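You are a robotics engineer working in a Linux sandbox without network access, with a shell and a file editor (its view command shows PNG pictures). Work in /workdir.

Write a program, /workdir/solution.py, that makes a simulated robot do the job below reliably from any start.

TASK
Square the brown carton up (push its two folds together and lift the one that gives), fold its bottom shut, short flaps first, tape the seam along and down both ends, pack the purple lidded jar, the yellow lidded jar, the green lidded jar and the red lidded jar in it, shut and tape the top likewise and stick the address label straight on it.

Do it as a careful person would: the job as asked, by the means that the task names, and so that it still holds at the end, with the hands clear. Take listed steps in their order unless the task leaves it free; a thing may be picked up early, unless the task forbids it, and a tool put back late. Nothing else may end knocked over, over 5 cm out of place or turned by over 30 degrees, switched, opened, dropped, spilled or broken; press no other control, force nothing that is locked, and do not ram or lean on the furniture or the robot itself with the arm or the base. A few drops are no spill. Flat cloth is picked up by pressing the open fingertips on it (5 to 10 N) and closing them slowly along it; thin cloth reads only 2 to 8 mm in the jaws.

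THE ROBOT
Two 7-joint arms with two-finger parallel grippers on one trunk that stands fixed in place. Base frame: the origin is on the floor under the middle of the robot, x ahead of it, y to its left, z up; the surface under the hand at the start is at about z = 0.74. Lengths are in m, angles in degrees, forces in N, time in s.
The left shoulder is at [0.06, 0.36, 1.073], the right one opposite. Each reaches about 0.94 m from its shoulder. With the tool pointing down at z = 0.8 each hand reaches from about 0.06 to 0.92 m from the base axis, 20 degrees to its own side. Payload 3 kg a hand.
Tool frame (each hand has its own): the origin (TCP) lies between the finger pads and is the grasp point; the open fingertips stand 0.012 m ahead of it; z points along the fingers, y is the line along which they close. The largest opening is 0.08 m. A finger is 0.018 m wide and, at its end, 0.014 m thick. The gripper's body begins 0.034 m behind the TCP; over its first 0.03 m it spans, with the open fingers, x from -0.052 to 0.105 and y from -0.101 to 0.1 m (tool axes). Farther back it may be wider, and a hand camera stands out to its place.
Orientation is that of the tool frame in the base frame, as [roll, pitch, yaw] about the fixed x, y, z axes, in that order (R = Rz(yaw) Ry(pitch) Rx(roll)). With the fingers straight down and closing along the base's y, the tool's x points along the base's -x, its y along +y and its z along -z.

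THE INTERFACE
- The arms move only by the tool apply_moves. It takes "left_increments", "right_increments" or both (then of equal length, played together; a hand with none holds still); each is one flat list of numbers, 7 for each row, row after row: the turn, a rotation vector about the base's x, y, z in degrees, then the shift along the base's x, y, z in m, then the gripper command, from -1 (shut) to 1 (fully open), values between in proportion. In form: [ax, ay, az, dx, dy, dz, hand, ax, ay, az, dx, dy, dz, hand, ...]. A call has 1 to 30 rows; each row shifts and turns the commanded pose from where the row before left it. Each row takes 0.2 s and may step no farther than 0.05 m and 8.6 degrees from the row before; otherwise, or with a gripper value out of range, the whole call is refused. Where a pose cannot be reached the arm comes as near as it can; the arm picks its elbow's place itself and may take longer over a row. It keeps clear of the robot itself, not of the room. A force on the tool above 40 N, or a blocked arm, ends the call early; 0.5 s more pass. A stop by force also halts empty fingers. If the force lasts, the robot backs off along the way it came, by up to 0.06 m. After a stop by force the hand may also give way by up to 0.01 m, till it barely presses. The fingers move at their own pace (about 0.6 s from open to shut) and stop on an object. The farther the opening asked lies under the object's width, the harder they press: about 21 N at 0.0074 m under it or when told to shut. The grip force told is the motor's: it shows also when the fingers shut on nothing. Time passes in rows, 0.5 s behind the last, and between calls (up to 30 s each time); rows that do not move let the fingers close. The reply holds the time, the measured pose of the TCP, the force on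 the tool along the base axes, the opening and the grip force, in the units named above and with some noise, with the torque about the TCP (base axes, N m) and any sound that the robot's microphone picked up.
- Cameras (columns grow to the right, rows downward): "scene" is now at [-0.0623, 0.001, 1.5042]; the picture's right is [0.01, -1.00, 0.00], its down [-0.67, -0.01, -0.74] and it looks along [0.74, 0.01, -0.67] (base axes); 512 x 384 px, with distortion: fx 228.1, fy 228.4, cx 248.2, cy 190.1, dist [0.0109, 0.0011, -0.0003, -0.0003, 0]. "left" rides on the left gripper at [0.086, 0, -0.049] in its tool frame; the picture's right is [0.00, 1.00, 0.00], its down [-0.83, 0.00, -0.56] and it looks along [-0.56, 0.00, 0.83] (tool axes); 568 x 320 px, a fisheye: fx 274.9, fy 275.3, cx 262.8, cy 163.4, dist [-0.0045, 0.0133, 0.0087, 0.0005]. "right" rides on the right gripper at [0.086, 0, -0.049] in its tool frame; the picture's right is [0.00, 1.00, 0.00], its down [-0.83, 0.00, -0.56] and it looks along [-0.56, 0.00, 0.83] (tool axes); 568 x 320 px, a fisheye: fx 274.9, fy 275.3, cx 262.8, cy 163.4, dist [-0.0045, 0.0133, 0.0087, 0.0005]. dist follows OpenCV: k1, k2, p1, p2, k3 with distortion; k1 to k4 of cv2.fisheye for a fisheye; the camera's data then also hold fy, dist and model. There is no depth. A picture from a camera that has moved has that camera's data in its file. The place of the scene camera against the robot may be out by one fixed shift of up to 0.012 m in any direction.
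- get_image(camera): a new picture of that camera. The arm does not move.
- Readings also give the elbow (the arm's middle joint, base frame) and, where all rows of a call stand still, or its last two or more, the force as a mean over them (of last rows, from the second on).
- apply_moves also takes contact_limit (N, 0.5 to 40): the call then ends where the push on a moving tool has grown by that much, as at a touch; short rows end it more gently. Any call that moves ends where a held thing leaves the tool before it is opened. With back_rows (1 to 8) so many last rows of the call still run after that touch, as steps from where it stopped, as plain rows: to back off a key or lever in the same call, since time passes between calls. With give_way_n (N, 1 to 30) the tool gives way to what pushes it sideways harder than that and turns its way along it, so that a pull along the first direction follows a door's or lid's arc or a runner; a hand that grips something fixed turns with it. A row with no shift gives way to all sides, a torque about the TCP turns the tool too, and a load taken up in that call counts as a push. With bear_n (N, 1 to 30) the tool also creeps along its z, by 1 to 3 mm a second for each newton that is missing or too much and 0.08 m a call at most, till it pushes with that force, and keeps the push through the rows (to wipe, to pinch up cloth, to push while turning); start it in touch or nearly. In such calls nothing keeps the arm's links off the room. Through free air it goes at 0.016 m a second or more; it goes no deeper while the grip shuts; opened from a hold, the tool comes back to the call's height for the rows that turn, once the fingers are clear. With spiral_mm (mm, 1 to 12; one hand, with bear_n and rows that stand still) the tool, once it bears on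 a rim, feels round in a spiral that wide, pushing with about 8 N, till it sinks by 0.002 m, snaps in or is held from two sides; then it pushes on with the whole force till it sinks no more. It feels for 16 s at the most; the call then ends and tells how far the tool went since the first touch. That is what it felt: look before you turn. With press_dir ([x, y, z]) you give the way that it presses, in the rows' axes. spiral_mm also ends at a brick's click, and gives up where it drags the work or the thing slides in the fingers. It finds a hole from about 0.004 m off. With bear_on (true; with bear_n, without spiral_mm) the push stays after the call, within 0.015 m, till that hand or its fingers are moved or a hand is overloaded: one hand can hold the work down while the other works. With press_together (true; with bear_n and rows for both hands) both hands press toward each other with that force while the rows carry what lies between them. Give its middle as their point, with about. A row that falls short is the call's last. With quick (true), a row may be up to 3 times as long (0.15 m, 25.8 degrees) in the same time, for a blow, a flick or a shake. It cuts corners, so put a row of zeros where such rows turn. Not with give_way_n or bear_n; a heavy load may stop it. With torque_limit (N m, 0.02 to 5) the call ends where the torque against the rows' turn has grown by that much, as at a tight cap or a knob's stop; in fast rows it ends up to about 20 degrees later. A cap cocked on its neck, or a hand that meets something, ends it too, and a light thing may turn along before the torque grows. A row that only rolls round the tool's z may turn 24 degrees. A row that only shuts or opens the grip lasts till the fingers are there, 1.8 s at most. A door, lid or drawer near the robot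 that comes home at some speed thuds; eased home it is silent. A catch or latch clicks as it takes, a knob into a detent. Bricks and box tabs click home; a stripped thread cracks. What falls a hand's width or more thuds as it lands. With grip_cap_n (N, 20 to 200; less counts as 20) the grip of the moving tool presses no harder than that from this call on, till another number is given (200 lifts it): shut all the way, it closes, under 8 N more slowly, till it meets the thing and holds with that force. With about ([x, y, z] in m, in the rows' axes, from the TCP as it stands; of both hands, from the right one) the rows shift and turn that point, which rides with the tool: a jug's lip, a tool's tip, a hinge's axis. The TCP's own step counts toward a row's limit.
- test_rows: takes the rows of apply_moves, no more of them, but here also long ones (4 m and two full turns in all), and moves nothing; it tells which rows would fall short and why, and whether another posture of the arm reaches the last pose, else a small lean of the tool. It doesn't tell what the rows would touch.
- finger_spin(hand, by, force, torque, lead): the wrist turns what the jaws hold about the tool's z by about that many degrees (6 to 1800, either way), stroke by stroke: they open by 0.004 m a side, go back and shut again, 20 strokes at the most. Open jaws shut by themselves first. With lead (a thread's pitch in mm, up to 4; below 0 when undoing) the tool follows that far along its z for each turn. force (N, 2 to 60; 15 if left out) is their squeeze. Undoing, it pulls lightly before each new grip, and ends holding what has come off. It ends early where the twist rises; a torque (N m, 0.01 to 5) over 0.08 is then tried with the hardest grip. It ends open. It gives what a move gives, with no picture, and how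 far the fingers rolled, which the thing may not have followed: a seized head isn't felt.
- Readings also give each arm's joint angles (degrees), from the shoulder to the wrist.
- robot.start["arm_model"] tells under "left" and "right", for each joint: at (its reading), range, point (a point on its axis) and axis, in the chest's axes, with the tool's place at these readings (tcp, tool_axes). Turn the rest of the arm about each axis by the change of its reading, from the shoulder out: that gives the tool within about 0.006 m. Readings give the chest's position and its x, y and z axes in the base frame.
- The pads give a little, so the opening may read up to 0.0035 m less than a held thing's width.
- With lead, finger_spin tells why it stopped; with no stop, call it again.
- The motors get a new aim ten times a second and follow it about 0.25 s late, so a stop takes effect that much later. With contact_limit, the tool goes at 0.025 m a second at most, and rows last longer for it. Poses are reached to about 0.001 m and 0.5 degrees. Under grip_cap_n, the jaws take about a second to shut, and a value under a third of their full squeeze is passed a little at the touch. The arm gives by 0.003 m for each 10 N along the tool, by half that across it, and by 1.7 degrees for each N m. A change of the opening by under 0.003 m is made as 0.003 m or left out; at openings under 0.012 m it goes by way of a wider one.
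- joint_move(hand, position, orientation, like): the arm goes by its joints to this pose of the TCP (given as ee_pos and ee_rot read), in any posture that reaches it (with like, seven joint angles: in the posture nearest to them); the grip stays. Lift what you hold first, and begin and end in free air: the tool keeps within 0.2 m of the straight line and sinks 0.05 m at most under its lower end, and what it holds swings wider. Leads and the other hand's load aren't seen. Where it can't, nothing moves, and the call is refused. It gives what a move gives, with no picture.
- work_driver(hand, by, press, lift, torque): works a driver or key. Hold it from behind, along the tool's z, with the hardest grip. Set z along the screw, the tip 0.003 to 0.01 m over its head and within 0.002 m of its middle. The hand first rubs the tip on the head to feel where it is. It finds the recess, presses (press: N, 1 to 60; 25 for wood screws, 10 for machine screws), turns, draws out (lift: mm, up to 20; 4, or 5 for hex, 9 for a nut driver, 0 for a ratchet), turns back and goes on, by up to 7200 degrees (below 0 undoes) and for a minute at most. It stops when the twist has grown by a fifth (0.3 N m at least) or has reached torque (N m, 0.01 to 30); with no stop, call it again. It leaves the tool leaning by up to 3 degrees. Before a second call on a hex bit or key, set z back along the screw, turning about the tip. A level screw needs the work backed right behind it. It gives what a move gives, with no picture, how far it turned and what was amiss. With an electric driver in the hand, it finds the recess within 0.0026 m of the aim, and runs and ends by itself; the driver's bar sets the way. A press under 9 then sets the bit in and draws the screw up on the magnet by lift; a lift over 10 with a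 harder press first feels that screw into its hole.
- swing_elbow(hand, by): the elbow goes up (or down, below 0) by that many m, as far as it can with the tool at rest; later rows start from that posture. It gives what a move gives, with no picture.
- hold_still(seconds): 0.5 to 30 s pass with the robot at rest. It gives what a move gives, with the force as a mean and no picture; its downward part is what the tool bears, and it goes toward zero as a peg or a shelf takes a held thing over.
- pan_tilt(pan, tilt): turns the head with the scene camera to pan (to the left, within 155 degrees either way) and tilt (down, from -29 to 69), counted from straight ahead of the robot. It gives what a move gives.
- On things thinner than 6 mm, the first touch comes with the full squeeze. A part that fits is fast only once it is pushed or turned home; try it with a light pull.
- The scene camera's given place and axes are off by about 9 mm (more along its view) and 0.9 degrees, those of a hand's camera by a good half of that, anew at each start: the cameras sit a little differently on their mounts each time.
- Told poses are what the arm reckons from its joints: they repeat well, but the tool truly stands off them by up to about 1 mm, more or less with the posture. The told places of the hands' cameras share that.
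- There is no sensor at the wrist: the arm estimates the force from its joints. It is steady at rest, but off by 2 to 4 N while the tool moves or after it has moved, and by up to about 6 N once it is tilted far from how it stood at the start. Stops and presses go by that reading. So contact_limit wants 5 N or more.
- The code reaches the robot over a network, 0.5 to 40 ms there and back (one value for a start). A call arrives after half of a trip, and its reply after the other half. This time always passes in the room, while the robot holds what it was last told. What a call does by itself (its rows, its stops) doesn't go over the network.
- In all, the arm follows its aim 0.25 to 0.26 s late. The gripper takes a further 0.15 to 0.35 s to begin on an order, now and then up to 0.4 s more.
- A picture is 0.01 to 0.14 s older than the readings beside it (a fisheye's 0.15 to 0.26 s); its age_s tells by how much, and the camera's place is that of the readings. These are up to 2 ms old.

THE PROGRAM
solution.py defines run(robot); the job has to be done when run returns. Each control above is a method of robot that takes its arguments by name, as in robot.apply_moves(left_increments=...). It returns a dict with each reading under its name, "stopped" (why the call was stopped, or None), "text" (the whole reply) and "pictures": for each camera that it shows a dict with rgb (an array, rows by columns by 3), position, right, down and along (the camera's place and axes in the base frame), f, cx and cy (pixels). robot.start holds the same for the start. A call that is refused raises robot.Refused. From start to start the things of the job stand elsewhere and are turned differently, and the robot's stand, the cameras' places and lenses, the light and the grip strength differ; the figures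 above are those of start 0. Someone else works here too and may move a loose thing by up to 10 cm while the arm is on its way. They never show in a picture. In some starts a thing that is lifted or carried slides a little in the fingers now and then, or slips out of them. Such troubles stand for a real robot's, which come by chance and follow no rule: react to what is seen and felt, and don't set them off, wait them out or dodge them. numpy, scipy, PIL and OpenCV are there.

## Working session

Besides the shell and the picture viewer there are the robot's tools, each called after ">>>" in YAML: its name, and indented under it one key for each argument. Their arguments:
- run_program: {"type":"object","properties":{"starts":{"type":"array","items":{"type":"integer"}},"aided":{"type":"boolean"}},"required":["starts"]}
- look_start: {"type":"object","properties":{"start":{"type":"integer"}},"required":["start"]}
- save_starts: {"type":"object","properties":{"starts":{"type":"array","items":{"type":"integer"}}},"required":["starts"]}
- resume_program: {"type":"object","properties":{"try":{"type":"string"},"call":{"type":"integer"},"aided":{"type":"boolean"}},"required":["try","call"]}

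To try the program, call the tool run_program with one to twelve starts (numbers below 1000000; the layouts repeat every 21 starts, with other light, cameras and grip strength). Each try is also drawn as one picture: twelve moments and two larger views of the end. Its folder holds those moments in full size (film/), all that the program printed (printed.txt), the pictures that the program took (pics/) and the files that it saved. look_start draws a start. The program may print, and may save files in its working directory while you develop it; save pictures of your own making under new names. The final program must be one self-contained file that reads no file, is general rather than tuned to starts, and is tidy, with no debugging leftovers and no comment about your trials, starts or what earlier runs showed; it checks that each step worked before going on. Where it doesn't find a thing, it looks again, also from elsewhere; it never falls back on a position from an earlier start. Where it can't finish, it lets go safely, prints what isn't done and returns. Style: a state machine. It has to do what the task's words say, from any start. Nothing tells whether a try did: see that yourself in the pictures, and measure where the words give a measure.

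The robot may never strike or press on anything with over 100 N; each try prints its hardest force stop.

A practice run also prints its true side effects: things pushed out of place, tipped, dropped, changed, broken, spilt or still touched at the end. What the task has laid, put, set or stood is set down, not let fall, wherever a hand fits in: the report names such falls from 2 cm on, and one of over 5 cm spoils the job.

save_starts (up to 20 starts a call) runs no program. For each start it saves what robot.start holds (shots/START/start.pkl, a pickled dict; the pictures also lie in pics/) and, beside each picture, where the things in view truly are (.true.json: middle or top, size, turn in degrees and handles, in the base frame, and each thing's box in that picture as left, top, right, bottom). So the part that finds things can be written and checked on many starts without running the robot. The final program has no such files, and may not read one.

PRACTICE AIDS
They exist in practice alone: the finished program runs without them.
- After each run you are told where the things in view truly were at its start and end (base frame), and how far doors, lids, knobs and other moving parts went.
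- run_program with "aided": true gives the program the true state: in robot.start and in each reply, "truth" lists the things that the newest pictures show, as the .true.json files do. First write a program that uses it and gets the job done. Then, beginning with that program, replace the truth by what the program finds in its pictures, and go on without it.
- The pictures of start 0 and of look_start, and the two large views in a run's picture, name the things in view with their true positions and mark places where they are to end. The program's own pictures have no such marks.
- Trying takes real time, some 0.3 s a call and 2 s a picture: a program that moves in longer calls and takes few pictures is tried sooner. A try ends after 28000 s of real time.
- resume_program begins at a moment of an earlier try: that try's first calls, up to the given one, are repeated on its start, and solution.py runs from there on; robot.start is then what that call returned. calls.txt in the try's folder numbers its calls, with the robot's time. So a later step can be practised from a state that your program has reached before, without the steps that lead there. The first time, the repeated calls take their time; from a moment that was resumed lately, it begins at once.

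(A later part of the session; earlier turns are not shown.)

>>> run_program:
  starts: [3,8,11,42,44,14,1,0]
  aided: true

```text
start 3: the program ran to its end; ended at 1107 s after 654 calls; force stops 0; side effects: gift jar0 on the floor; gift jar0 was dropped, not set down; picture: runs/074_start3/film.png
truly, at the start (base frame, m): brown carton middle [0.722, -0.006, 0.742], turned -103.0 degrees; purple lidded jar middle [0.748, 0.287, 0.782], turned -85.0 degrees; brown carton inside top [0.678, 0.004, 0.813], turned -103.0 degrees; yellow lidded jar middle [0.768, 0.199, 0.782], turned -67.0 degrees; green lidded jar middle [0.832, 0.306, 0.782], turned -72.0 degrees; red lidded jar middle [0.852, 0.218, 0.782], turned -89.0 degrees; address label middle [0.848, -0.295, 0.815], turned -93.0 degrees; brown carton back wall middle [0.69, -0.142, 0.751], turned to 178.0 degrees (shut 90.0, open 0.0); brown carton back bottom flap middle [0.606, -0.123, 0.751], turned to 0.0 degrees (shut 90.0, open 0.0); brown carton right bottom flap middle [0.604, -0.148, 0.744], turned to -0.0 degrees (shut 90.0, open 0.0); brown carton back top flap middle [0.774, -0.162, 0.751], turned to 0.0 degrees (shut 90.0, open 0.0); brown carton left wall middle [0.727, 0.018, 0.748], turned to 2.0 degrees (shut 90.0, open 0.0); brown carton front bottom flap middle [0.637, 0.014, 0.742], turned to 0.0 degrees (shut 90.0, open 0.0); brown carton left bottom flap middle [0.647, 0.037, 0.748], turned to 0.0 degrees (shut 90.0, open 0.0); brown carton front top flap middle [0.806, -0.026, 0.742], turned to 0.0 degrees (shut 90.0, open 0.0); brown carton left top flap middle [0.807, 0.0, 0.748], turned to 0.0 degrees (shut 90.0, open 0.0)
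truly, at the end (base frame, m): brown carton middle [0.722, -0.006, 0.742], turned -103.0 degrees; purple lidded jar middle [0.154, 1.019, 0.026], turned -77.0 degrees; brown carton inside top [0.678, 0.004, 0.813], turned -103.0 degrees; yellow lidded jar middle [0.652, 0.254, 0.772], turned -39.0 degrees; green lidded jar middle [0.832, 0.306, 0.782], turned -72.0 degrees; red lidded jar middle [0.852, 0.218, 0.782], turned -89.0 degrees; address label middle [0.848, -0.295, 0.815], turned -93.0 degrees; parcel board middle [0.801, 0.253, 0.745], turned -77.0 degrees; brown carton left bottom flap middle [0.647, 0.037, 0.748], turned to 0.0 degrees (shut 90.0, open 0.0); brown carton front bottom flap middle [0.637, 0.014, 0.742], turned to 0.0 degrees (shut 90.0, open 0.0); brown carton left wall middle [0.727, 0.018, 0.748], turned to 2.0 degrees (shut 90.0, open 0.0); brown carton right bottom flap middle [0.604, -0.148, 0.744], turned to -0.0 degrees (shut 90.0, open 0.0); brown carton left top flap middle [0.807, 0.0, 0.748], turned to 0.0 degrees (shut 90.0, open 0.0); brown carton back bottom flap middle [0.606, -0.123, 0.751], turned to 0.0 degrees (shut 90.0, open 0.0); red tape gun middle [0.745, -0.425, 0.769], turned 10.0 degrees; brown carton right wall middle [0.684, -0.167, 0.744], turned to 2.0 degrees (shut 90.0, open 0.0)
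truly, parts that move: brown carton back wall turns from 90 (shut) to 0 (open) degrees: 178 at the start, 178 to 178 on the way, 178 at the end; brown carton back bottom flap turns from 90 (shut) to 0 (open) degrees: 0 at the start, 0 to 0 on the way, 0 at the end; brown carton right bottom flap turns from 90 (shut) to 0 (open) degrees: -0 at the start, -0 to -0 on the way, -0 at the end; brown carton back top flap turns from 90 (shut) to 0 (open) degrees: 0 at the start, 0 to 0 on the way, 0 at the end; brown carton left wall turns from 90 (shut) to 0 (open) degrees: 2 at the start, 2 to 2 on the way, 2 at the end; brown carton front bottom flap turns from 90 (shut) to 0 (open) degrees: 0 at the start, 0 to 0 on the way, 0 at the end; brown carton left bottom flap turns from 90 (shut) to 0 (open) degrees: 0 at the start, 0 to 0 on the way, 0 at the end; brown carton front top flap turns from 90 (shut) to 0 (open) degrees: 0 at the start, 0 to 0 on the way, 0 at the end
Setback in take_jar: stopped in row 3 (left hand): the held thing left the tool; the commanded pose is now the measured one
Setback in take_jar: stopped in row 14 (left hand): the held thing left the tool; the commanded pose is now the measured one
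Setback in put_jar: stopped in row 3 (left hand): the held thing left the tool; the commanded pose is now the measured one

start 8: the program ran to its end; ended at 1121 s after 650 calls; force stops 0; side effects: none; picture: runs/074_start8/film.png
truly, at the start (base frame, m): brown carton middle [0.711, 0.019, 0.742], turned -85.0 degrees; purple lidded jar middle [0.76, 0.311, 0.782], turned -96.0 degrees; brown carton inside top [0.666, 0.015, 0.813], turned -85.0 degrees; yellow lidded jar middle [0.764, 0.221, 0.782], turned -78.0 degrees; green lidded jar middle [0.846, 0.314, 0.782], turned -83.0 degrees; red lidded jar middle [0.85, 0.224, 0.782], turned -100.0 degrees; address label middle [0.836, -0.275, 0.815], turned -99.0 degrees; brown carton back bottom flap middle [0.636, -0.127, 0.751], turned to 0.0 degrees (shut 90.0, open 0.0); brown carton front bottom flap middle [0.625, 0.012, 0.742], turned to 0.0 degrees (shut 90.0, open 0.0); brown carton left bottom flap middle [0.627, 0.037, 0.748], turned to 0.0 degrees (shut 90.0, open 0.0); brown carton back wall middle [0.722, -0.121, 0.751], turned to 178.0 degrees (shut 90.0, open 0.0); brown carton left wall middle [0.709, 0.044, 0.748], turned to 2.0 degrees (shut 90.0, open 0.0); brown carton back top flap middle [0.808, -0.114, 0.751], turned to 0.0 degrees (shut 90.0, open 0.0); brown carton front top flap middle [0.797, 0.026, 0.742], turned to 0.0 degrees (shut 90.0, open 0.0); brown carton left top flap middle [0.791, 0.05, 0.748], turned to 0.0 degrees (shut 90.0, open 0.0); label feeder middle [0.861, -0.279, 0.777], turned -99.0 degrees
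truly, at the end (base frame, m): brown carton middle [0.711, 0.019, 0.742], turned -85.0 degrees; purple lidded jar middle [0.646, 0.283, 0.772], turned -179.0 degrees; brown carton inside top [0.666, 0.015, 0.813], turned -85.0 degrees; yellow lidded jar middle [0.676, 0.506, 0.766], turned -87.0 degrees; green lidded jar middle [0.846, 0.314, 0.782], turned -83.0 degrees; red lidded jar middle [0.85, 0.224, 0.782], turned -100.0 degrees; address label middle [0.836, -0.275, 0.815], turned -99.0 degrees; parcel board middle [0.805, 0.267, 0.745], turned -88.0 degrees; brown carton left bottom flap middle [0.626, 0.037, 0.748], turned to 0.0 degrees (shut 90.0, open 0.0); brown carton left wall middle [0.709, 0.044, 0.748], turned to 2.0 degrees (shut 90.0, open 0.0); brown carton front bottom flap middle [0.625, 0.012, 0.742], turned to 0.0 degrees (shut 90.0, open 0.0); brown carton left top flap middle [0.791, 0.051, 0.748], turned to 0.0 degrees (shut 90.0, open 0.0); brown carton back bottom flap middle [0.636, -0.127, 0.75], turned to 0.5 degrees (shut 90.0, open 0.0); red tape gun middle [0.759, -0.447, 0.769], turned 15.0 degrees; brown carton back wall middle [0.722, -0.12, 0.751], turned to 178.0 degrees (shut 90.0, open 0.0); label feeder middle [0.861, -0.279, 0.777], turned -99.0 degrees
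truly, parts that move: brown carton back bottom flap turns from 90 (shut) to 0 (open) degrees: 0 at the start, 0 to 0.5 on the way, 0.5 at the end; brown carton front bottom flap turns from 90 (shut) to 0 (open) degrees: 0 at the start, 0 to 0 on the way, 0 at the end; brown carton left bottom flap turns from 90 (shut) to 0 (open) degrees: 0 at the start, 0 to 0 on the way, 0 at the end; brown carton back wall turns from 90 (shut) to 0 (open) degrees: 178 at the start, 178 to 178 on the way, 178 at the end; brown carton left wall turns from 90 (shut) to 0 (open) degrees: 2 at the start, 2 to 2 on the way, 2 at the end; brown carton back top flap turns from 90 (shut) to 0 (open) degrees: 0 at the start, 0 to 0 on the way, 0 at the end; brown carton front top flap turns from 90 (shut) to 0 (open) degrees: 0 at the start, 0 to 0 on the way, 0 at the end; brown carton left top flap turns from 90 (shut) to 0 (open) degrees: 0 at the start, 0 to 0 on the way, 0 at the end
Setback in take_jar: stopped in row 12 (left hand): the held thing left the tool; the commanded pose is now the measured one
Setback in take_jar: stopped in row 8 (left hand): the held thing left the tool; the commanded pose is now the measured one
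Setback in put_jar: stopped in row 23 (left hand): the held thing left the tool; the commanded pose is now the measured one

start 11: the program ran to its end; ended at 1112 s after 633 calls; force stops 0; side effects: none; picture: runs/074_start11/film.png
truly, at the start (base frame, m): brown carton middle [0.742, 0.018, 0.742], turned -88.0 degrees; purple lidded jar middle [0.761, 0.285, 0.782], turned -100.0 degrees; brown carton inside top [0.697, 0.016, 0.813], turned -88.0 degrees; yellow lidded jar middle [0.757, 0.195, 0.782], turned -82.0 degrees; green lidded jar middle [0.846, 0.282, 0.782], turned -87.0 degrees; red lidded jar middle [0.843, 0.192, 0.782], turned -104.0 degrees; address label middle [0.822, -0.276, 0.815], turned -92.0 degrees; brown carton back bottom flap middle [0.661, -0.125, 0.751], turned to 0.0 degrees (shut 90.0, open 0.0); brown carton back wall middle [0.747, -0.122, 0.751], turned to 178.0 degrees (shut 90.0, open 0.0); label feeder middle [0.848, -0.277, 0.777], turned -92.0 degrees; brown carton front bottom flap middle [0.655, 0.014, 0.742], turned to 0.0 degrees (shut 90.0, open 0.0); brown carton back top flap middle [0.834, -0.118, 0.751], turned to 0.0 degrees (shut 90.0, open 0.0); brown carton left bottom flap middle [0.658, 0.04, 0.748], turned to 0.0 degrees (shut 90.0, open 0.0); red tape gun middle [0.756, -0.464, 0.769], turned 3.0 degrees; brown carton left wall middle [0.741, 0.043, 0.748], turned to 2.0 degrees (shut 90.0, open 0.0)
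truly, at the end (base frame, m): brown carton middle [0.742, 0.018, 0.742], turned -88.0 degrees; purple lidded jar middle [0.768, 0.292, 0.782], turned -104.0 degrees; brown carton inside top [0.697, 0.016, 0.813], turned -88.0 degrees; yellow lidded jar middle [0.653, 0.245, 0.772], turned 16.0 degrees; green lidded jar middle [0.847, 0.282, 0.782], turned -87.0 degrees; red lidded jar middle [0.843, 0.192, 0.782], turned -104.0 degrees; address label middle [0.822, -0.276, 0.815], turned -92.0 degrees; parcel board middle [0.802, 0.238, 0.745], turned -92.0 degrees; brown carton left bottom flap middle [0.658, 0.04, 0.748], turned to 0.0 degrees (shut 90.0, open 0.0); brown carton left wall middle [0.741, 0.043, 0.748], turned to 2.0 degrees (shut 90.0, open 0.0); brown carton front bottom flap middle [0.655, 0.014, 0.742], turned to 0.0 degrees (shut 90.0, open 0.0); brown carton left top flap middle [0.823, 0.047, 0.748], turned to 0.0 degrees (shut 90.0, open 0.0); brown carton front top flap middle [0.828, 0.022, 0.742], turned to 0.0 degrees (shut 90.0, open 0.0); brown carton right bottom flap middle [0.666, -0.15, 0.744], turned to -0.0 degrees (shut 90.0, open 0.0); brown carton back bottom flap middle [0.661, -0.125, 0.751], turned to 0.0 degrees (shut 90.0, open 0.0); red tape gun middle [0.756, -0.464, 0.769], turned 3.0 degrees
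truly, parts that move: brown carton back bottom flap turns from 90 (shut) to 0 (open) degrees: 0 at the start, 0 to 0 on the way, 0 at the end; brown carton back wall turns from 90 (shut) to 0 (open) degrees: 178 at the start, 178 to 178 on the way, 178 at the end; brown carton front bottom flap turns from 90 (shut) to 0 (open) degrees: 0 at the start, 0 to 0 on the way, 0 at the end; brown carton back top flap turns from 90 (shut) to 0 (open) degrees: 0 at the start, 0 to 0 on the way, 0 at the end; brown carton left bottom flap turns from 90 (shut) to 0 (open) degrees: 0 at the start, 0 to 0 on the way, 0 at the end; brown carton left wall turns from 90 (shut) to 0 (open) degrees: 2 at the start, 2 to 2 on the way, 2 at the end; brown carton right bottom flap turns from 90 (shut) to 0 (open) degrees: -0 at the start, -0 to -0 on the way, -0 at the end; brown carton left top flap turns from 90 (shut) to 0 (open) degrees: 0 at the start, 0 to 0 on the way, 0 at the end
Setback in put_jar: stopped in row 1 (left hand): the held thing left the tool; the commanded pose is now the measured one

start 42: the program ran to its end; ended at 1118 s after 639 calls; force stops 0; side effects: none; picture: runs/074_start42/film.png
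truly, at the start (base frame, m): brown carton middle [0.713, 0.023, 0.742], turned -82.0 degrees; purple lidded jar middle [0.771, 0.291, 0.782], turned -103.0 degrees; brown carton inside top [0.669, 0.017, 0.813], turned -82.0 degrees; yellow lidded jar middle [0.763, 0.201, 0.782], turned -85.0 degrees; green lidded jar middle [0.857, 0.283, 0.782], turned -90.0 degrees; red lidded jar middle [0.849, 0.193, 0.782], turned -107.0 degrees; address label middle [0.826, -0.281, 0.815], turned -85.0 degrees; brown carton back bottom flap middle [0.646, -0.127, 0.751], turned to 0.0 degrees (shut 90.0, open 0.0); brown carton left bottom flap middle [0.628, 0.037, 0.748], turned to 0.0 degrees (shut 90.0, open 0.0); brown carton back wall middle [0.732, -0.115, 0.751], turned to 178.0 degrees (shut 90.0, open 0.0); parcel board middle [0.81, 0.242, 0.745], turned -95.0 degrees; brown carton left wall middle [0.71, 0.048, 0.748], turned to 2.0 degrees (shut 90.0, open 0.0); brown carton front bottom flap middle [0.627, 0.012, 0.742], turned to 0.0 degrees (shut 90.0, open 0.0); brown carton left top flap middle [0.791, 0.059, 0.748], turned to 0.0 degrees (shut 90.0, open 0.0); brown carton back top flap middle [0.817, -0.104, 0.751], turned to 0.0 degrees (shut 90.0, open 0.0); brown carton front top flap middle [0.799, 0.035, 0.742], turned to 0.0 degrees (shut 90.0, open 0.0)
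truly, at the end (base frame, m): brown carton middle [0.713, 0.023, 0.742], turned -82.0 degrees; purple lidded jar middle [0.769, 0.295, 0.782], turned -105.0 degrees; brown carton inside top [0.669, 0.017, 0.813], turned -82.0 degrees; yellow lidded jar middle [0.649, 0.47, 0.766], turned -82.0 degrees; green lidded jar middle [0.858, 0.283, 0.782], turned -90.0 degrees; red lidded jar middle [0.849, 0.193, 0.782], turned -107.0 degrees; address label middle [0.826, -0.281, 0.815], turned -85.0 degrees; parcel board middle [0.811, 0.242, 0.745], turned -95.0 degrees; brown carton left top flap middle [0.791, 0.059, 0.748], turned to 0.0 degrees (shut 90.0, open 0.0); brown carton left wall middle [0.71, 0.048, 0.748], turned to 2.0 degrees (shut 90.0, open 0.0); brown carton front top flap middle [0.799, 0.035, 0.742], turned to 0.0 degrees (shut 90.0, open 0.0); brown carton left bottom flap middle [0.628, 0.037, 0.748], turned to 0.0 degrees (shut 90.0, open 0.0); brown carton right bottom flap middle [0.653, -0.151, 0.744], turned to -0.0 degrees (shut 90.0, open 0.0); brown carton back bottom flap middle [0.646, -0.127, 0.751], turned to 0.0 degrees (shut 90.0, open 0.0); brown carton front bottom flap middle [0.627, 0.012, 0.742], turned to 0.0 degrees (shut 90.0, open 0.0); red tape gun middle [0.762, -0.451, 0.769], turned 14.0 degrees
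truly, parts that move: brown carton back bottom flap turns from 90 (shut) to 0 (open) degrees: 0 at the start, 0 to 0 on the way, 0 at the end; brown carton left bottom flap turns from 90 (shut) to 0 (open) degrees: 0 at the start, 0 to 0 on the way, 0 at the end; brown carton back wall turns from 90 (shut) to 0 (open) degrees: 178 at the start, 178 to 178 on the way, 178 at the end; brown carton left wall turns from 90 (shut) to 0 (open) degrees: 2 at the start, 2 to 2 on the way, 2 at the end; brown carton front bottom flap turns from 90 (shut) to 0 (open) degrees: 0 at the start, 0 to 0 on the way, 0 at the end; brown carton left top flap turns from 90 (shut) to 0 (open) degrees: 0 at the start, 0 to 0 on the way, 0 at the end; brown carton back top flap turns from 90 (shut) to 0 (open) degrees: 0 at the start, 0 to 0 on the way, 0 at the end; brown carton front top flap turns from 90 (shut) to 0 (open) degrees: 0 at the start, 0 to 0 on the way, 0 at the end
Setback in take_jar: stopped in row 3 (left hand): the held thing left the tool; the commanded pose is now the measured one
Setback in take_jar: stopped in row 9 (left hand): the held thing left the tool; the commanded pose is now the measured one

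start 44: the program ran to its end; ended at 1125 s after 636 calls; force stops 0; side effects: none; picture: runs/074_start44/film.png
truly, at the start (base frame, m): brown carton middle [0.735, 0.008, 0.742], turned -83.0 degrees; purple lidded jar middle [0.752, 0.287, 0.782], turned -87.0 degrees; brown carton inside top [0.691, 0.003, 0.813], turned -83.0 degrees; yellow lidded jar middle [0.769, 0.199, 0.782], turned -69.0 degrees; green lidded jar middle [0.836, 0.303, 0.782], turned -74.0 degrees; red lidded jar middle [0.854, 0.215, 0.782], turned -91.0 degrees; address label middle [0.851, -0.284, 0.815], turned -87.0 degrees; brown carton back bottom flap middle [0.665, -0.141, 0.751], turned to 0.0 degrees (shut 90.0, open 0.0); brown carton back wall middle [0.751, -0.131, 0.751], turned to 178.0 degrees (shut 90.0, open 0.0); brown carton front bottom flap middle [0.649, -0.002, 0.742], turned to 0.0 degrees (shut 90.0, open 0.0); brown carton left bottom flap middle [0.65, 0.024, 0.748], turned to 0.0 degrees (shut 90.0, open 0.0); brown carton left wall middle [0.732, 0.033, 0.748], turned to 2.0 degrees (shut 90.0, open 0.0); red tape gun middle [0.737, -0.429, 0.769], turned 11.0 degrees; brown carton back top flap middle [0.837, -0.121, 0.751], turned to 0.0 degrees (shut 90.0, open 0.0); parcel board middle [0.803, 0.251, 0.745], turned -79.0 degrees; label feeder middle [0.877, -0.283, 0.777], turned -87.0 degrees
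truly, at the end (base frame, m): brown carton middle [0.735, 0.008, 0.742], turned -83.0 degrees; purple lidded jar middle [0.751, 0.288, 0.782], turned -87.0 degrees; brown carton inside top [0.691, 0.003, 0.813], turned -83.0 degrees; yellow lidded jar middle [0.768, 0.199, 0.782], turned -77.0 degrees; green lidded jar middle [0.837, 0.303, 0.782], turned -74.0 degrees; red lidded jar middle [0.854, 0.215, 0.782], turned -91.0 degrees; address label middle [0.851, -0.284, 0.815], turned -87.0 degrees; parcel board middle [0.803, 0.251, 0.745], turned -79.0 degrees; brown carton left top flap middle [0.814, 0.043, 0.748], turned to 0.0 degrees (shut 90.0, open 0.0); brown carton left wall middle [0.732, 0.033, 0.748], turned to 2.0 degrees (shut 90.0, open 0.0); brown carton front top flap middle [0.821, 0.018, 0.742], turned to 0.0 degrees (shut 90.0, open 0.0); brown carton left bottom flap middle [0.65, 0.024, 0.748], turned to 0.0 degrees (shut 90.0, open 0.0); red tape gun middle [0.737, -0.429, 0.769], turned 11.0 degrees; brown carton right bottom flap middle [0.672, -0.165, 0.744], turned to -0.0 degrees (shut 90.0, open 0.0); brown carton front bottom flap middle [0.649, -0.002, 0.742], turned to 0.0 degrees (shut 90.0, open 0.0); brown carton back bottom flap middle [0.665, -0.141, 0.751], turned to 0.0 degrees (shut 90.0, open 0.0)
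truly, parts that move: brown carton back bottom flap turns from 90 (shut) to 0 (open) degrees: 0 at the start, 0 to 0 on the way, 0 at the end; brown carton back wall turns from 90 (shut) to 0 (open) degrees: 178 at the start, 178 to 178 on the way, 178 at the end; brown carton front bottom flap turns from 90 (shut) to 0 (open) degrees: 0 at the start, 0 to 0 on the way, 0 at the end; brown carton left bottom flap turns from 90 (shut) to 0 (open) degrees: 0 at the start, 0 to 0 on the way, 0 at the end; brown carton left wall turns from 90 (shut) to 0 (open) degrees: 2 at the start, 2 to 2 on the way, 2 at the end; brown carton back top flap turns from 90 (shut) to 0 (open) degrees: 0 at the start, 0 to 0 on the way, 0 at the end; brown carton left top flap turns from 90 (shut) to 0 (open) degrees: 0 at the start, 0 to 0 on the way, 0 at the end; brown carton right bottom flap turns from 90 (shut) to 0 (open) degrees: -0 at the start, -0 to -0 on the way, -0 at the end
Setback in take_jar: stopped in row 1 (left hand): the held thing left the tool; the commanded pose is now the measured one

start 14: the program ran to its end; ended at 1105 s after 617 calls; force stops 0; side effects: none; picture: runs/074_start14/film.png
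truly, at the start (base frame, m): brown carton middle [0.728, 0.019, 0.742], turned -101.0 degrees; purple lidded jar middle [0.762, 0.29, 0.782], turned -98.0 degrees; brown carton inside top [0.684, 0.028, 0.813], turned -101.0 degrees; yellow lidded jar middle [0.762, 0.2, 0.782], turned -80.0 degrees; green lidded jar middle [0.848, 0.29, 0.782], turned -85.0 degrees; red lidded jar middle [0.848, 0.2, 0.782], turned -102.0 degrees; address label middle [0.85, -0.278, 0.815], turned -96.0 degrees; brown carton back wall middle [0.7, -0.118, 0.751], turned to 178.0 degrees (shut 90.0, open 0.0); brown carton back bottom flap middle [0.615, -0.101, 0.751], turned to 0.0 degrees (shut 90.0, open 0.0); brown carton back top flap middle [0.784, -0.136, 0.751], turned to 0.0 degrees (shut 90.0, open 0.0); brown carton front bottom flap middle [0.643, 0.036, 0.742], turned to 0.0 degrees (shut 90.0, open 0.0); brown carton left wall middle [0.733, 0.043, 0.748], turned to 2.0 degrees (shut 90.0, open 0.0); brown carton left bottom flap middle [0.652, 0.06, 0.748], turned to 0.0 degrees (shut 90.0, open 0.0); brown carton front top flap middle [0.812, 0.001, 0.742], turned to 0.0 degrees (shut 90.0, open 0.0); brown carton left top flap middle [0.813, 0.027, 0.748], turned to 0.0 degrees (shut 90.0, open 0.0); parcel board middle [0.805, 0.245, 0.745], turned -90.0 degrees
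truly, at the end (base frame, m): brown carton middle [0.728, 0.019, 0.742], turned -101.0 degrees; purple lidded jar middle [0.761, 0.293, 0.782], turned -105.0 degrees; brown carton inside top [0.684, 0.028, 0.813], turned -101.0 degrees; yellow lidded jar middle [0.759, 0.196, 0.782], turned -76.0 degrees; green lidded jar middle [0.848, 0.29, 0.782], turned -85.0 degrees; red lidded jar middle [0.848, 0.2, 0.782], turned -102.0 degrees; address label middle [0.85, -0.278, 0.815], turned -96.0 degrees; parcel board middle [0.805, 0.245, 0.745], turned -90.0 degrees; brown carton left wall middle [0.733, 0.043, 0.748], turned to 2.0 degrees (shut 90.0, open 0.0); brown carton left bottom flap middle [0.652, 0.06, 0.748], turned to 0.0 degrees (shut 90.0, open 0.0); brown carton left top flap middle [0.813, 0.027, 0.748], turned to 0.0 degrees (shut 90.0, open 0.0); brown carton front bottom flap middle [0.643, 0.036, 0.742], turned to 0.0 degrees (shut 90.0, open 0.0); brown carton front top flap middle [0.812, 0.001, 0.742], turned to 0.0 degrees (shut 90.0, open 0.0); brown carton right bottom flap middle [0.614, -0.127, 0.744], turned to -0.0 degrees (shut 90.0, open 0.0); brown carton back wall middle [0.7, -0.118, 0.751], turned to 178.0 degrees (shut 90.0, open 0.0); brown carton back bottom flap middle [0.615, -0.101, 0.751], turned to 0.0 degrees (shut 90.0, open 0.0)
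truly, parts that move: brown carton back wall turns from 90 (shut) to 0 (open) degrees: 178 at the start, 178 to 178 on the way, 178 at the end; brown carton back bottom flap turns from 90 (shut) to 0 (open) degrees: 0 at the start, 0 to 0 on the way, 0 at the end; brown carton back top flap turns from 90 (shut) to 0 (open) degrees: 0 at the start, 0 to 0 on the way, 0 at the end; brown carton front bottom flap turns from 90 (shut) to 0 (open) degrees: 0 at the start, 0 to 0 on the way, 0 at the end; brown carton left wall turns from 90 (shut) to 0 (open) degrees: 2 at the start, 2 to 2 on the way, 2 at the end; brown carton left bottom flap turns from 90 (shut) to 0 (open) degrees: 0 at the start, 0 to 0 on the way, 0 at the end; brown carton front top flap turns from 90 (shut) to 0 (open) degrees: 0 at the start, 0 to 0 on the way, 0 at the end; brown carton left top flap turns from 90 (shut) to 0 (open) degrees: 0 at the start, 0 to 0 on the way, 0 at the end
Setback in take_jar: stopped in row 3 (left hand): the held thing left the tool; the commanded pose is now the measured one

start 1: the program ran to its end; ended at 1122 s after 636 calls; force stops 0; side effects: none; picture: runs/074_start1/film.png
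truly, at the start (base frame, m): brown carton middle [0.724, 0.006, 0.742], turned -105.0 degrees; purple lidded jar middle [0.762, 0.29, 0.782], turned -98.0 degrees; brown carton inside top [0.681, 0.017, 0.813], turned -105.0 degrees; yellow lidded jar middle [0.762, 0.2, 0.782], turned -80.0 degrees; green lidded jar middle [0.848, 0.29, 0.782], turned -85.0 degrees; red lidded jar middle [0.848, 0.2, 0.782], turned -102.0 degrees; address label middle [0.849, -0.3, 0.815], turned -83.0 degrees; brown carton right bottom flap middle [0.602, -0.133, 0.744], turned to -0.0 degrees (shut 90.0, open 0.0); brown carton back bottom flap middle [0.605, -0.108, 0.751], turned to 0.0 degrees (shut 90.0, open 0.0); brown carton back wall middle [0.688, -0.13, 0.751], turned to 178.0 degrees (shut 90.0, open 0.0); brown carton back top flap middle [0.772, -0.152, 0.751], turned to 0.0 degrees (shut 90.0, open 0.0); brown carton front bottom flap middle [0.64, 0.028, 0.742], turned to 0.0 degrees (shut 90.0, open 0.0); brown carton left bottom flap middle [0.65, 0.051, 0.748], turned to 0.0 degrees (shut 90.0, open 0.0); brown carton left wall middle [0.73, 0.03, 0.748], turned to 2.0 degrees (shut 90.0, open 0.0); red tape gun middle [0.746, -0.44, 0.769], turned 14.0 degrees; brown carton front top flap middle [0.807, -0.016, 0.742], turned to 0.0 degrees (shut 90.0, open 0.0)
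truly, at the end (base frame, m): brown carton middle [0.724, 0.006, 0.742], turned -105.0 degrees; purple lidded jar middle [0.741, 0.275, 0.782], turned -125.0 degrees; brown carton inside top [0.681, 0.017, 0.813], turned -105.0 degrees; yellow lidded jar middle [0.76, 0.199, 0.782], turned -76.0 degrees; green lidded jar middle [0.848, 0.29, 0.782], turned -85.0 degrees; red lidded jar middle [0.848, 0.2, 0.782], turned -102.0 degrees; address label middle [0.849, -0.3, 0.815], turned -83.0 degrees; parcel board middle [0.805, 0.245, 0.745], turned -90.0 degrees; brown carton left bottom flap middle [0.65, 0.051, 0.748], turned to 0.0 degrees (shut 90.0, open 0.0); brown carton left wall middle [0.73, 0.03, 0.748], turned to 2.0 degrees (shut 90.0, open 0.0); brown carton front bottom flap middle [0.64, 0.028, 0.742], turned to 0.0 degrees (shut 90.0, open 0.0); brown carton left top flap middle [0.81, 0.009, 0.748], turned to 0.0 degrees (shut 90.0, open 0.0); brown carton front top flap middle [0.807, -0.016, 0.742], turned to 0.0 degrees (shut 90.0, open 0.0); brown carton right bottom flap middle [0.602, -0.133, 0.744], turned to -0.0 degrees (shut 90.0, open 0.0); red tape gun middle [0.746, -0.44, 0.769], turned 14.0 degrees; brown carton right wall middle [0.682, -0.154, 0.744], turned to 2.0 degrees (shut 90.0, open 0.0)
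truly, parts that move: brown carton right bottom flap turns from 90 (shut) to 0 (open) degrees: -0 at the start, -0 to -0 on the way, -0 at the end; brown carton back bottom flap turns from 90 (shut) to 0 (open) degrees: 0 at the start, 0 to 0 on the way, 0 at the end; brown carton back wall turns from 90 (shut) to 0 (open) degrees: 178 at the start, 178 to 178 on the way, 178 at the end; brown carton back top flap turns from 90 (shut) to 0 (open) degrees: 0 at the start, 0 to 0 on the way, 0 at the end; brown carton front bottom flap turns from 90 (shut) to 0 (open) degrees: 0 at the start, 0 to 0 on the way, 0 at the end; brown carton left bottom flap turns from 90 (shut) to 0 (open) degrees: 0 at the start, 0 to 0 on the way, 0 at the end; brown carton left wall turns from 90 (shut) to 0 (open) degrees: 2 at the start, 2 to 2 on the way, 2 at the end; brown carton front top flap turns from 90 (shut) to 0 (open) degrees: 0 at the start, 0 to 0 on the way, 0 at the end
Setback in take_jar: stopped in row 6 (left hand): the held thing left the tool; the commanded pose is now the measured one

start 0: the program ran to its end; ended at 1112 s after 636 calls; force stops 0; side effects: none; picture: runs/074_start0/film.png
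truly, at the start (base frame, m): brown carton middle [0.713, 0.023, 0.742], turned -82.0 degrees; purple lidded jar middle [0.771, 0.291, 0.782], turned -103.0 degrees; brown carton inside top [0.669, 0.017, 0.813], turned -82.0 degrees; yellow lidded jar middle [0.763, 0.201, 0.782], turned -85.0 degrees; green lidded jar middle [0.857, 0.283, 0.782], turned -90.0 degrees; red lidded jar middle [0.849, 0.193, 0.782], turned -107.0 degrees; address label middle [0.826, -0.281, 0.815], turned -85.0 degrees; brown carton back bottom flap middle [0.646, -0.127, 0.751], turned to 0.0 degrees (shut 90.0, open 0.0); brown carton back wall middle [0.732, -0.115, 0.751], turned to 178.0 degrees (shut 90.0, open 0.0); label feeder middle [0.852, -0.278, 0.777], turned -85.0 degrees; brown carton back top flap middle [0.817, -0.104, 0.751], turned to 0.0 degrees (shut 90.0, open 0.0); brown carton front bottom flap middle [0.627, 0.012, 0.742], turned to 0.0 degrees (shut 90.0, open 0.0); red tape gun middle [0.762, -0.451, 0.769], turned 14.0 degrees; brown carton left bottom flap middle [0.628, 0.037, 0.748], turned to 0.0 degrees (shut 90.0, open 0.0)
truly, at the end (base frame, m): brown carton middle [0.713, 0.023, 0.742], turned -82.0 degrees; purple lidded jar middle [0.769, 0.289, 0.782], turned -105.0 degrees; brown carton inside top [0.669, 0.017, 0.813], turned -82.0 degrees; yellow lidded jar middle [0.76, 0.203, 0.782], turned -94.0 degrees; green lidded jar middle [0.857, 0.283, 0.782], turned -90.0 degrees; red lidded jar middle [0.849, 0.193, 0.782], turned -107.0 degrees; address label middle [0.826, -0.281, 0.815], turned -85.0 degrees; parcel board middle [0.81, 0.242, 0.745], turned -95.0 degrees; brown carton left top flap middle [0.791, 0.059, 0.748],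 turned to 0.0 degrees (shut 90.0, open 0.0); brown carton left wall middle [0.71, 0.048, 0.748], turned to 2.0 degrees (shut 90.0, open 0.0); brown carton front top flap middle [0.799, 0.035, 0.742], turned to 0.0 degrees (shut 90.0, open 0.0); brown carton left bottom flap middle [0.628, 0.037, 0.748], turned to 0.0 degrees (shut 90.0, open 0.0); brown carton right bottom flap middle [0.653, -0.151, 0.744], turned to -0.0 degrees (shut 90.0, open 0.0); brown carton back bottom flap middle [0.646, -0.127, 0.751], turned to 0.0 degrees (shut 90.0, open 0.0); brown carton front bottom flap middle [0.627, 0.012, 0.742], turned to 0.0 degrees (shut 90.0, open 0.0); red tape gun middle [0.762, -0.451, 0.769], turned 14.0 degrees
truly, parts that move: brown carton back bottom flap turns from 90 (shut) to 0 (open) degrees: 0 at the start, 0 to 0 on the way, 0 at the end; brown carton back wall turns from 90 (shut) to 0 (open) degrees: 178 at the start, 178 to 178 on the way, 178 at the end; brown carton back top flap turns from 90 (shut) to 0 (open) degrees: 0 at the start, 0 to 0 on the way, 0 at the end; brown carton front bottom flap turns from 90 (shut) to 0 (open) degrees: 0 at the start, 0 to 0 on the way, 0 at the end; brown carton left bottom flap turns from 90 (shut) to 0 (open) degrees: 0 at the start, 0 to 0 on the way, 0 at the end; brown carton left wall turns from 90 (shut) to 0 (open) degrees: 2 at the start, 2 to 2 on the way, 2 at the end; brown carton left top flap turns from 90 (shut) to 0 (open) degrees: 0 at the start, 0 to 0 on the way, 0 at the end; brown carton right bottom flap turns from 90 (shut) to 0 (open) degrees: -0 at the start, -0 to -0 on the way, -0 at the end
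Setback in take_jar: stopped in row 3 (left hand): the held thing left the tool; the commanded pose is now the measured one
```

```bash
cd /workdir; ls runs | tail -30; wc -l src/*.py
```

```text
Run 057: long replays on start 0 can diverge (random slips). Label pinch at pitch 42 w/ raise 20mm OK (use swing like=(-50,57,58,108,-135,25,10)).
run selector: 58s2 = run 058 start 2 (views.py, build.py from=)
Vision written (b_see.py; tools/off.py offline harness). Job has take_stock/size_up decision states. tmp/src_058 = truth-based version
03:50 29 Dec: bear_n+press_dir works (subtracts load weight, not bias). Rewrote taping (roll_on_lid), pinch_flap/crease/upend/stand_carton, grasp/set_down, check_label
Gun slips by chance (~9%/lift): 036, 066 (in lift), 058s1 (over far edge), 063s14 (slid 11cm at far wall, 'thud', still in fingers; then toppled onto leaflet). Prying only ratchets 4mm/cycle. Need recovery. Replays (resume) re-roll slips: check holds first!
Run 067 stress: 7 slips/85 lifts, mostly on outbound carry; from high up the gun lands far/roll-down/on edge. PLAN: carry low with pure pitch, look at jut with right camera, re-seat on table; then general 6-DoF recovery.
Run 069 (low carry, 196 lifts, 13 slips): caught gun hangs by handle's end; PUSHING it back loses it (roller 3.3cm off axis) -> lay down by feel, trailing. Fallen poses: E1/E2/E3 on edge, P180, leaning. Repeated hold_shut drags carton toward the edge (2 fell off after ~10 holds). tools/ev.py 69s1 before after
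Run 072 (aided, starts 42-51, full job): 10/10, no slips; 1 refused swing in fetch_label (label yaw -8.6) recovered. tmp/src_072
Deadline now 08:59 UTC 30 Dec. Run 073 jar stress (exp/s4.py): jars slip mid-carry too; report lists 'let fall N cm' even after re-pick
071_start0
071_start15
071_start4
071_start9
072_start42
072_start43
072_start44
072_start45
072_start46
072_start47
072_start48
072_start49
072_start50
072_start51
073_start11
073_start15
073_start3
073_start42
073_start43
073_start44
073_start8
073_start9
074_start0
074_start1
074_start11
074_start14
074_start3
074_start42
074_start44
074_start8
  305 src/a_base.py
  527 src/b_see.py
  853 src/c_job.py
  272 src/dev.py
 1957 total
```

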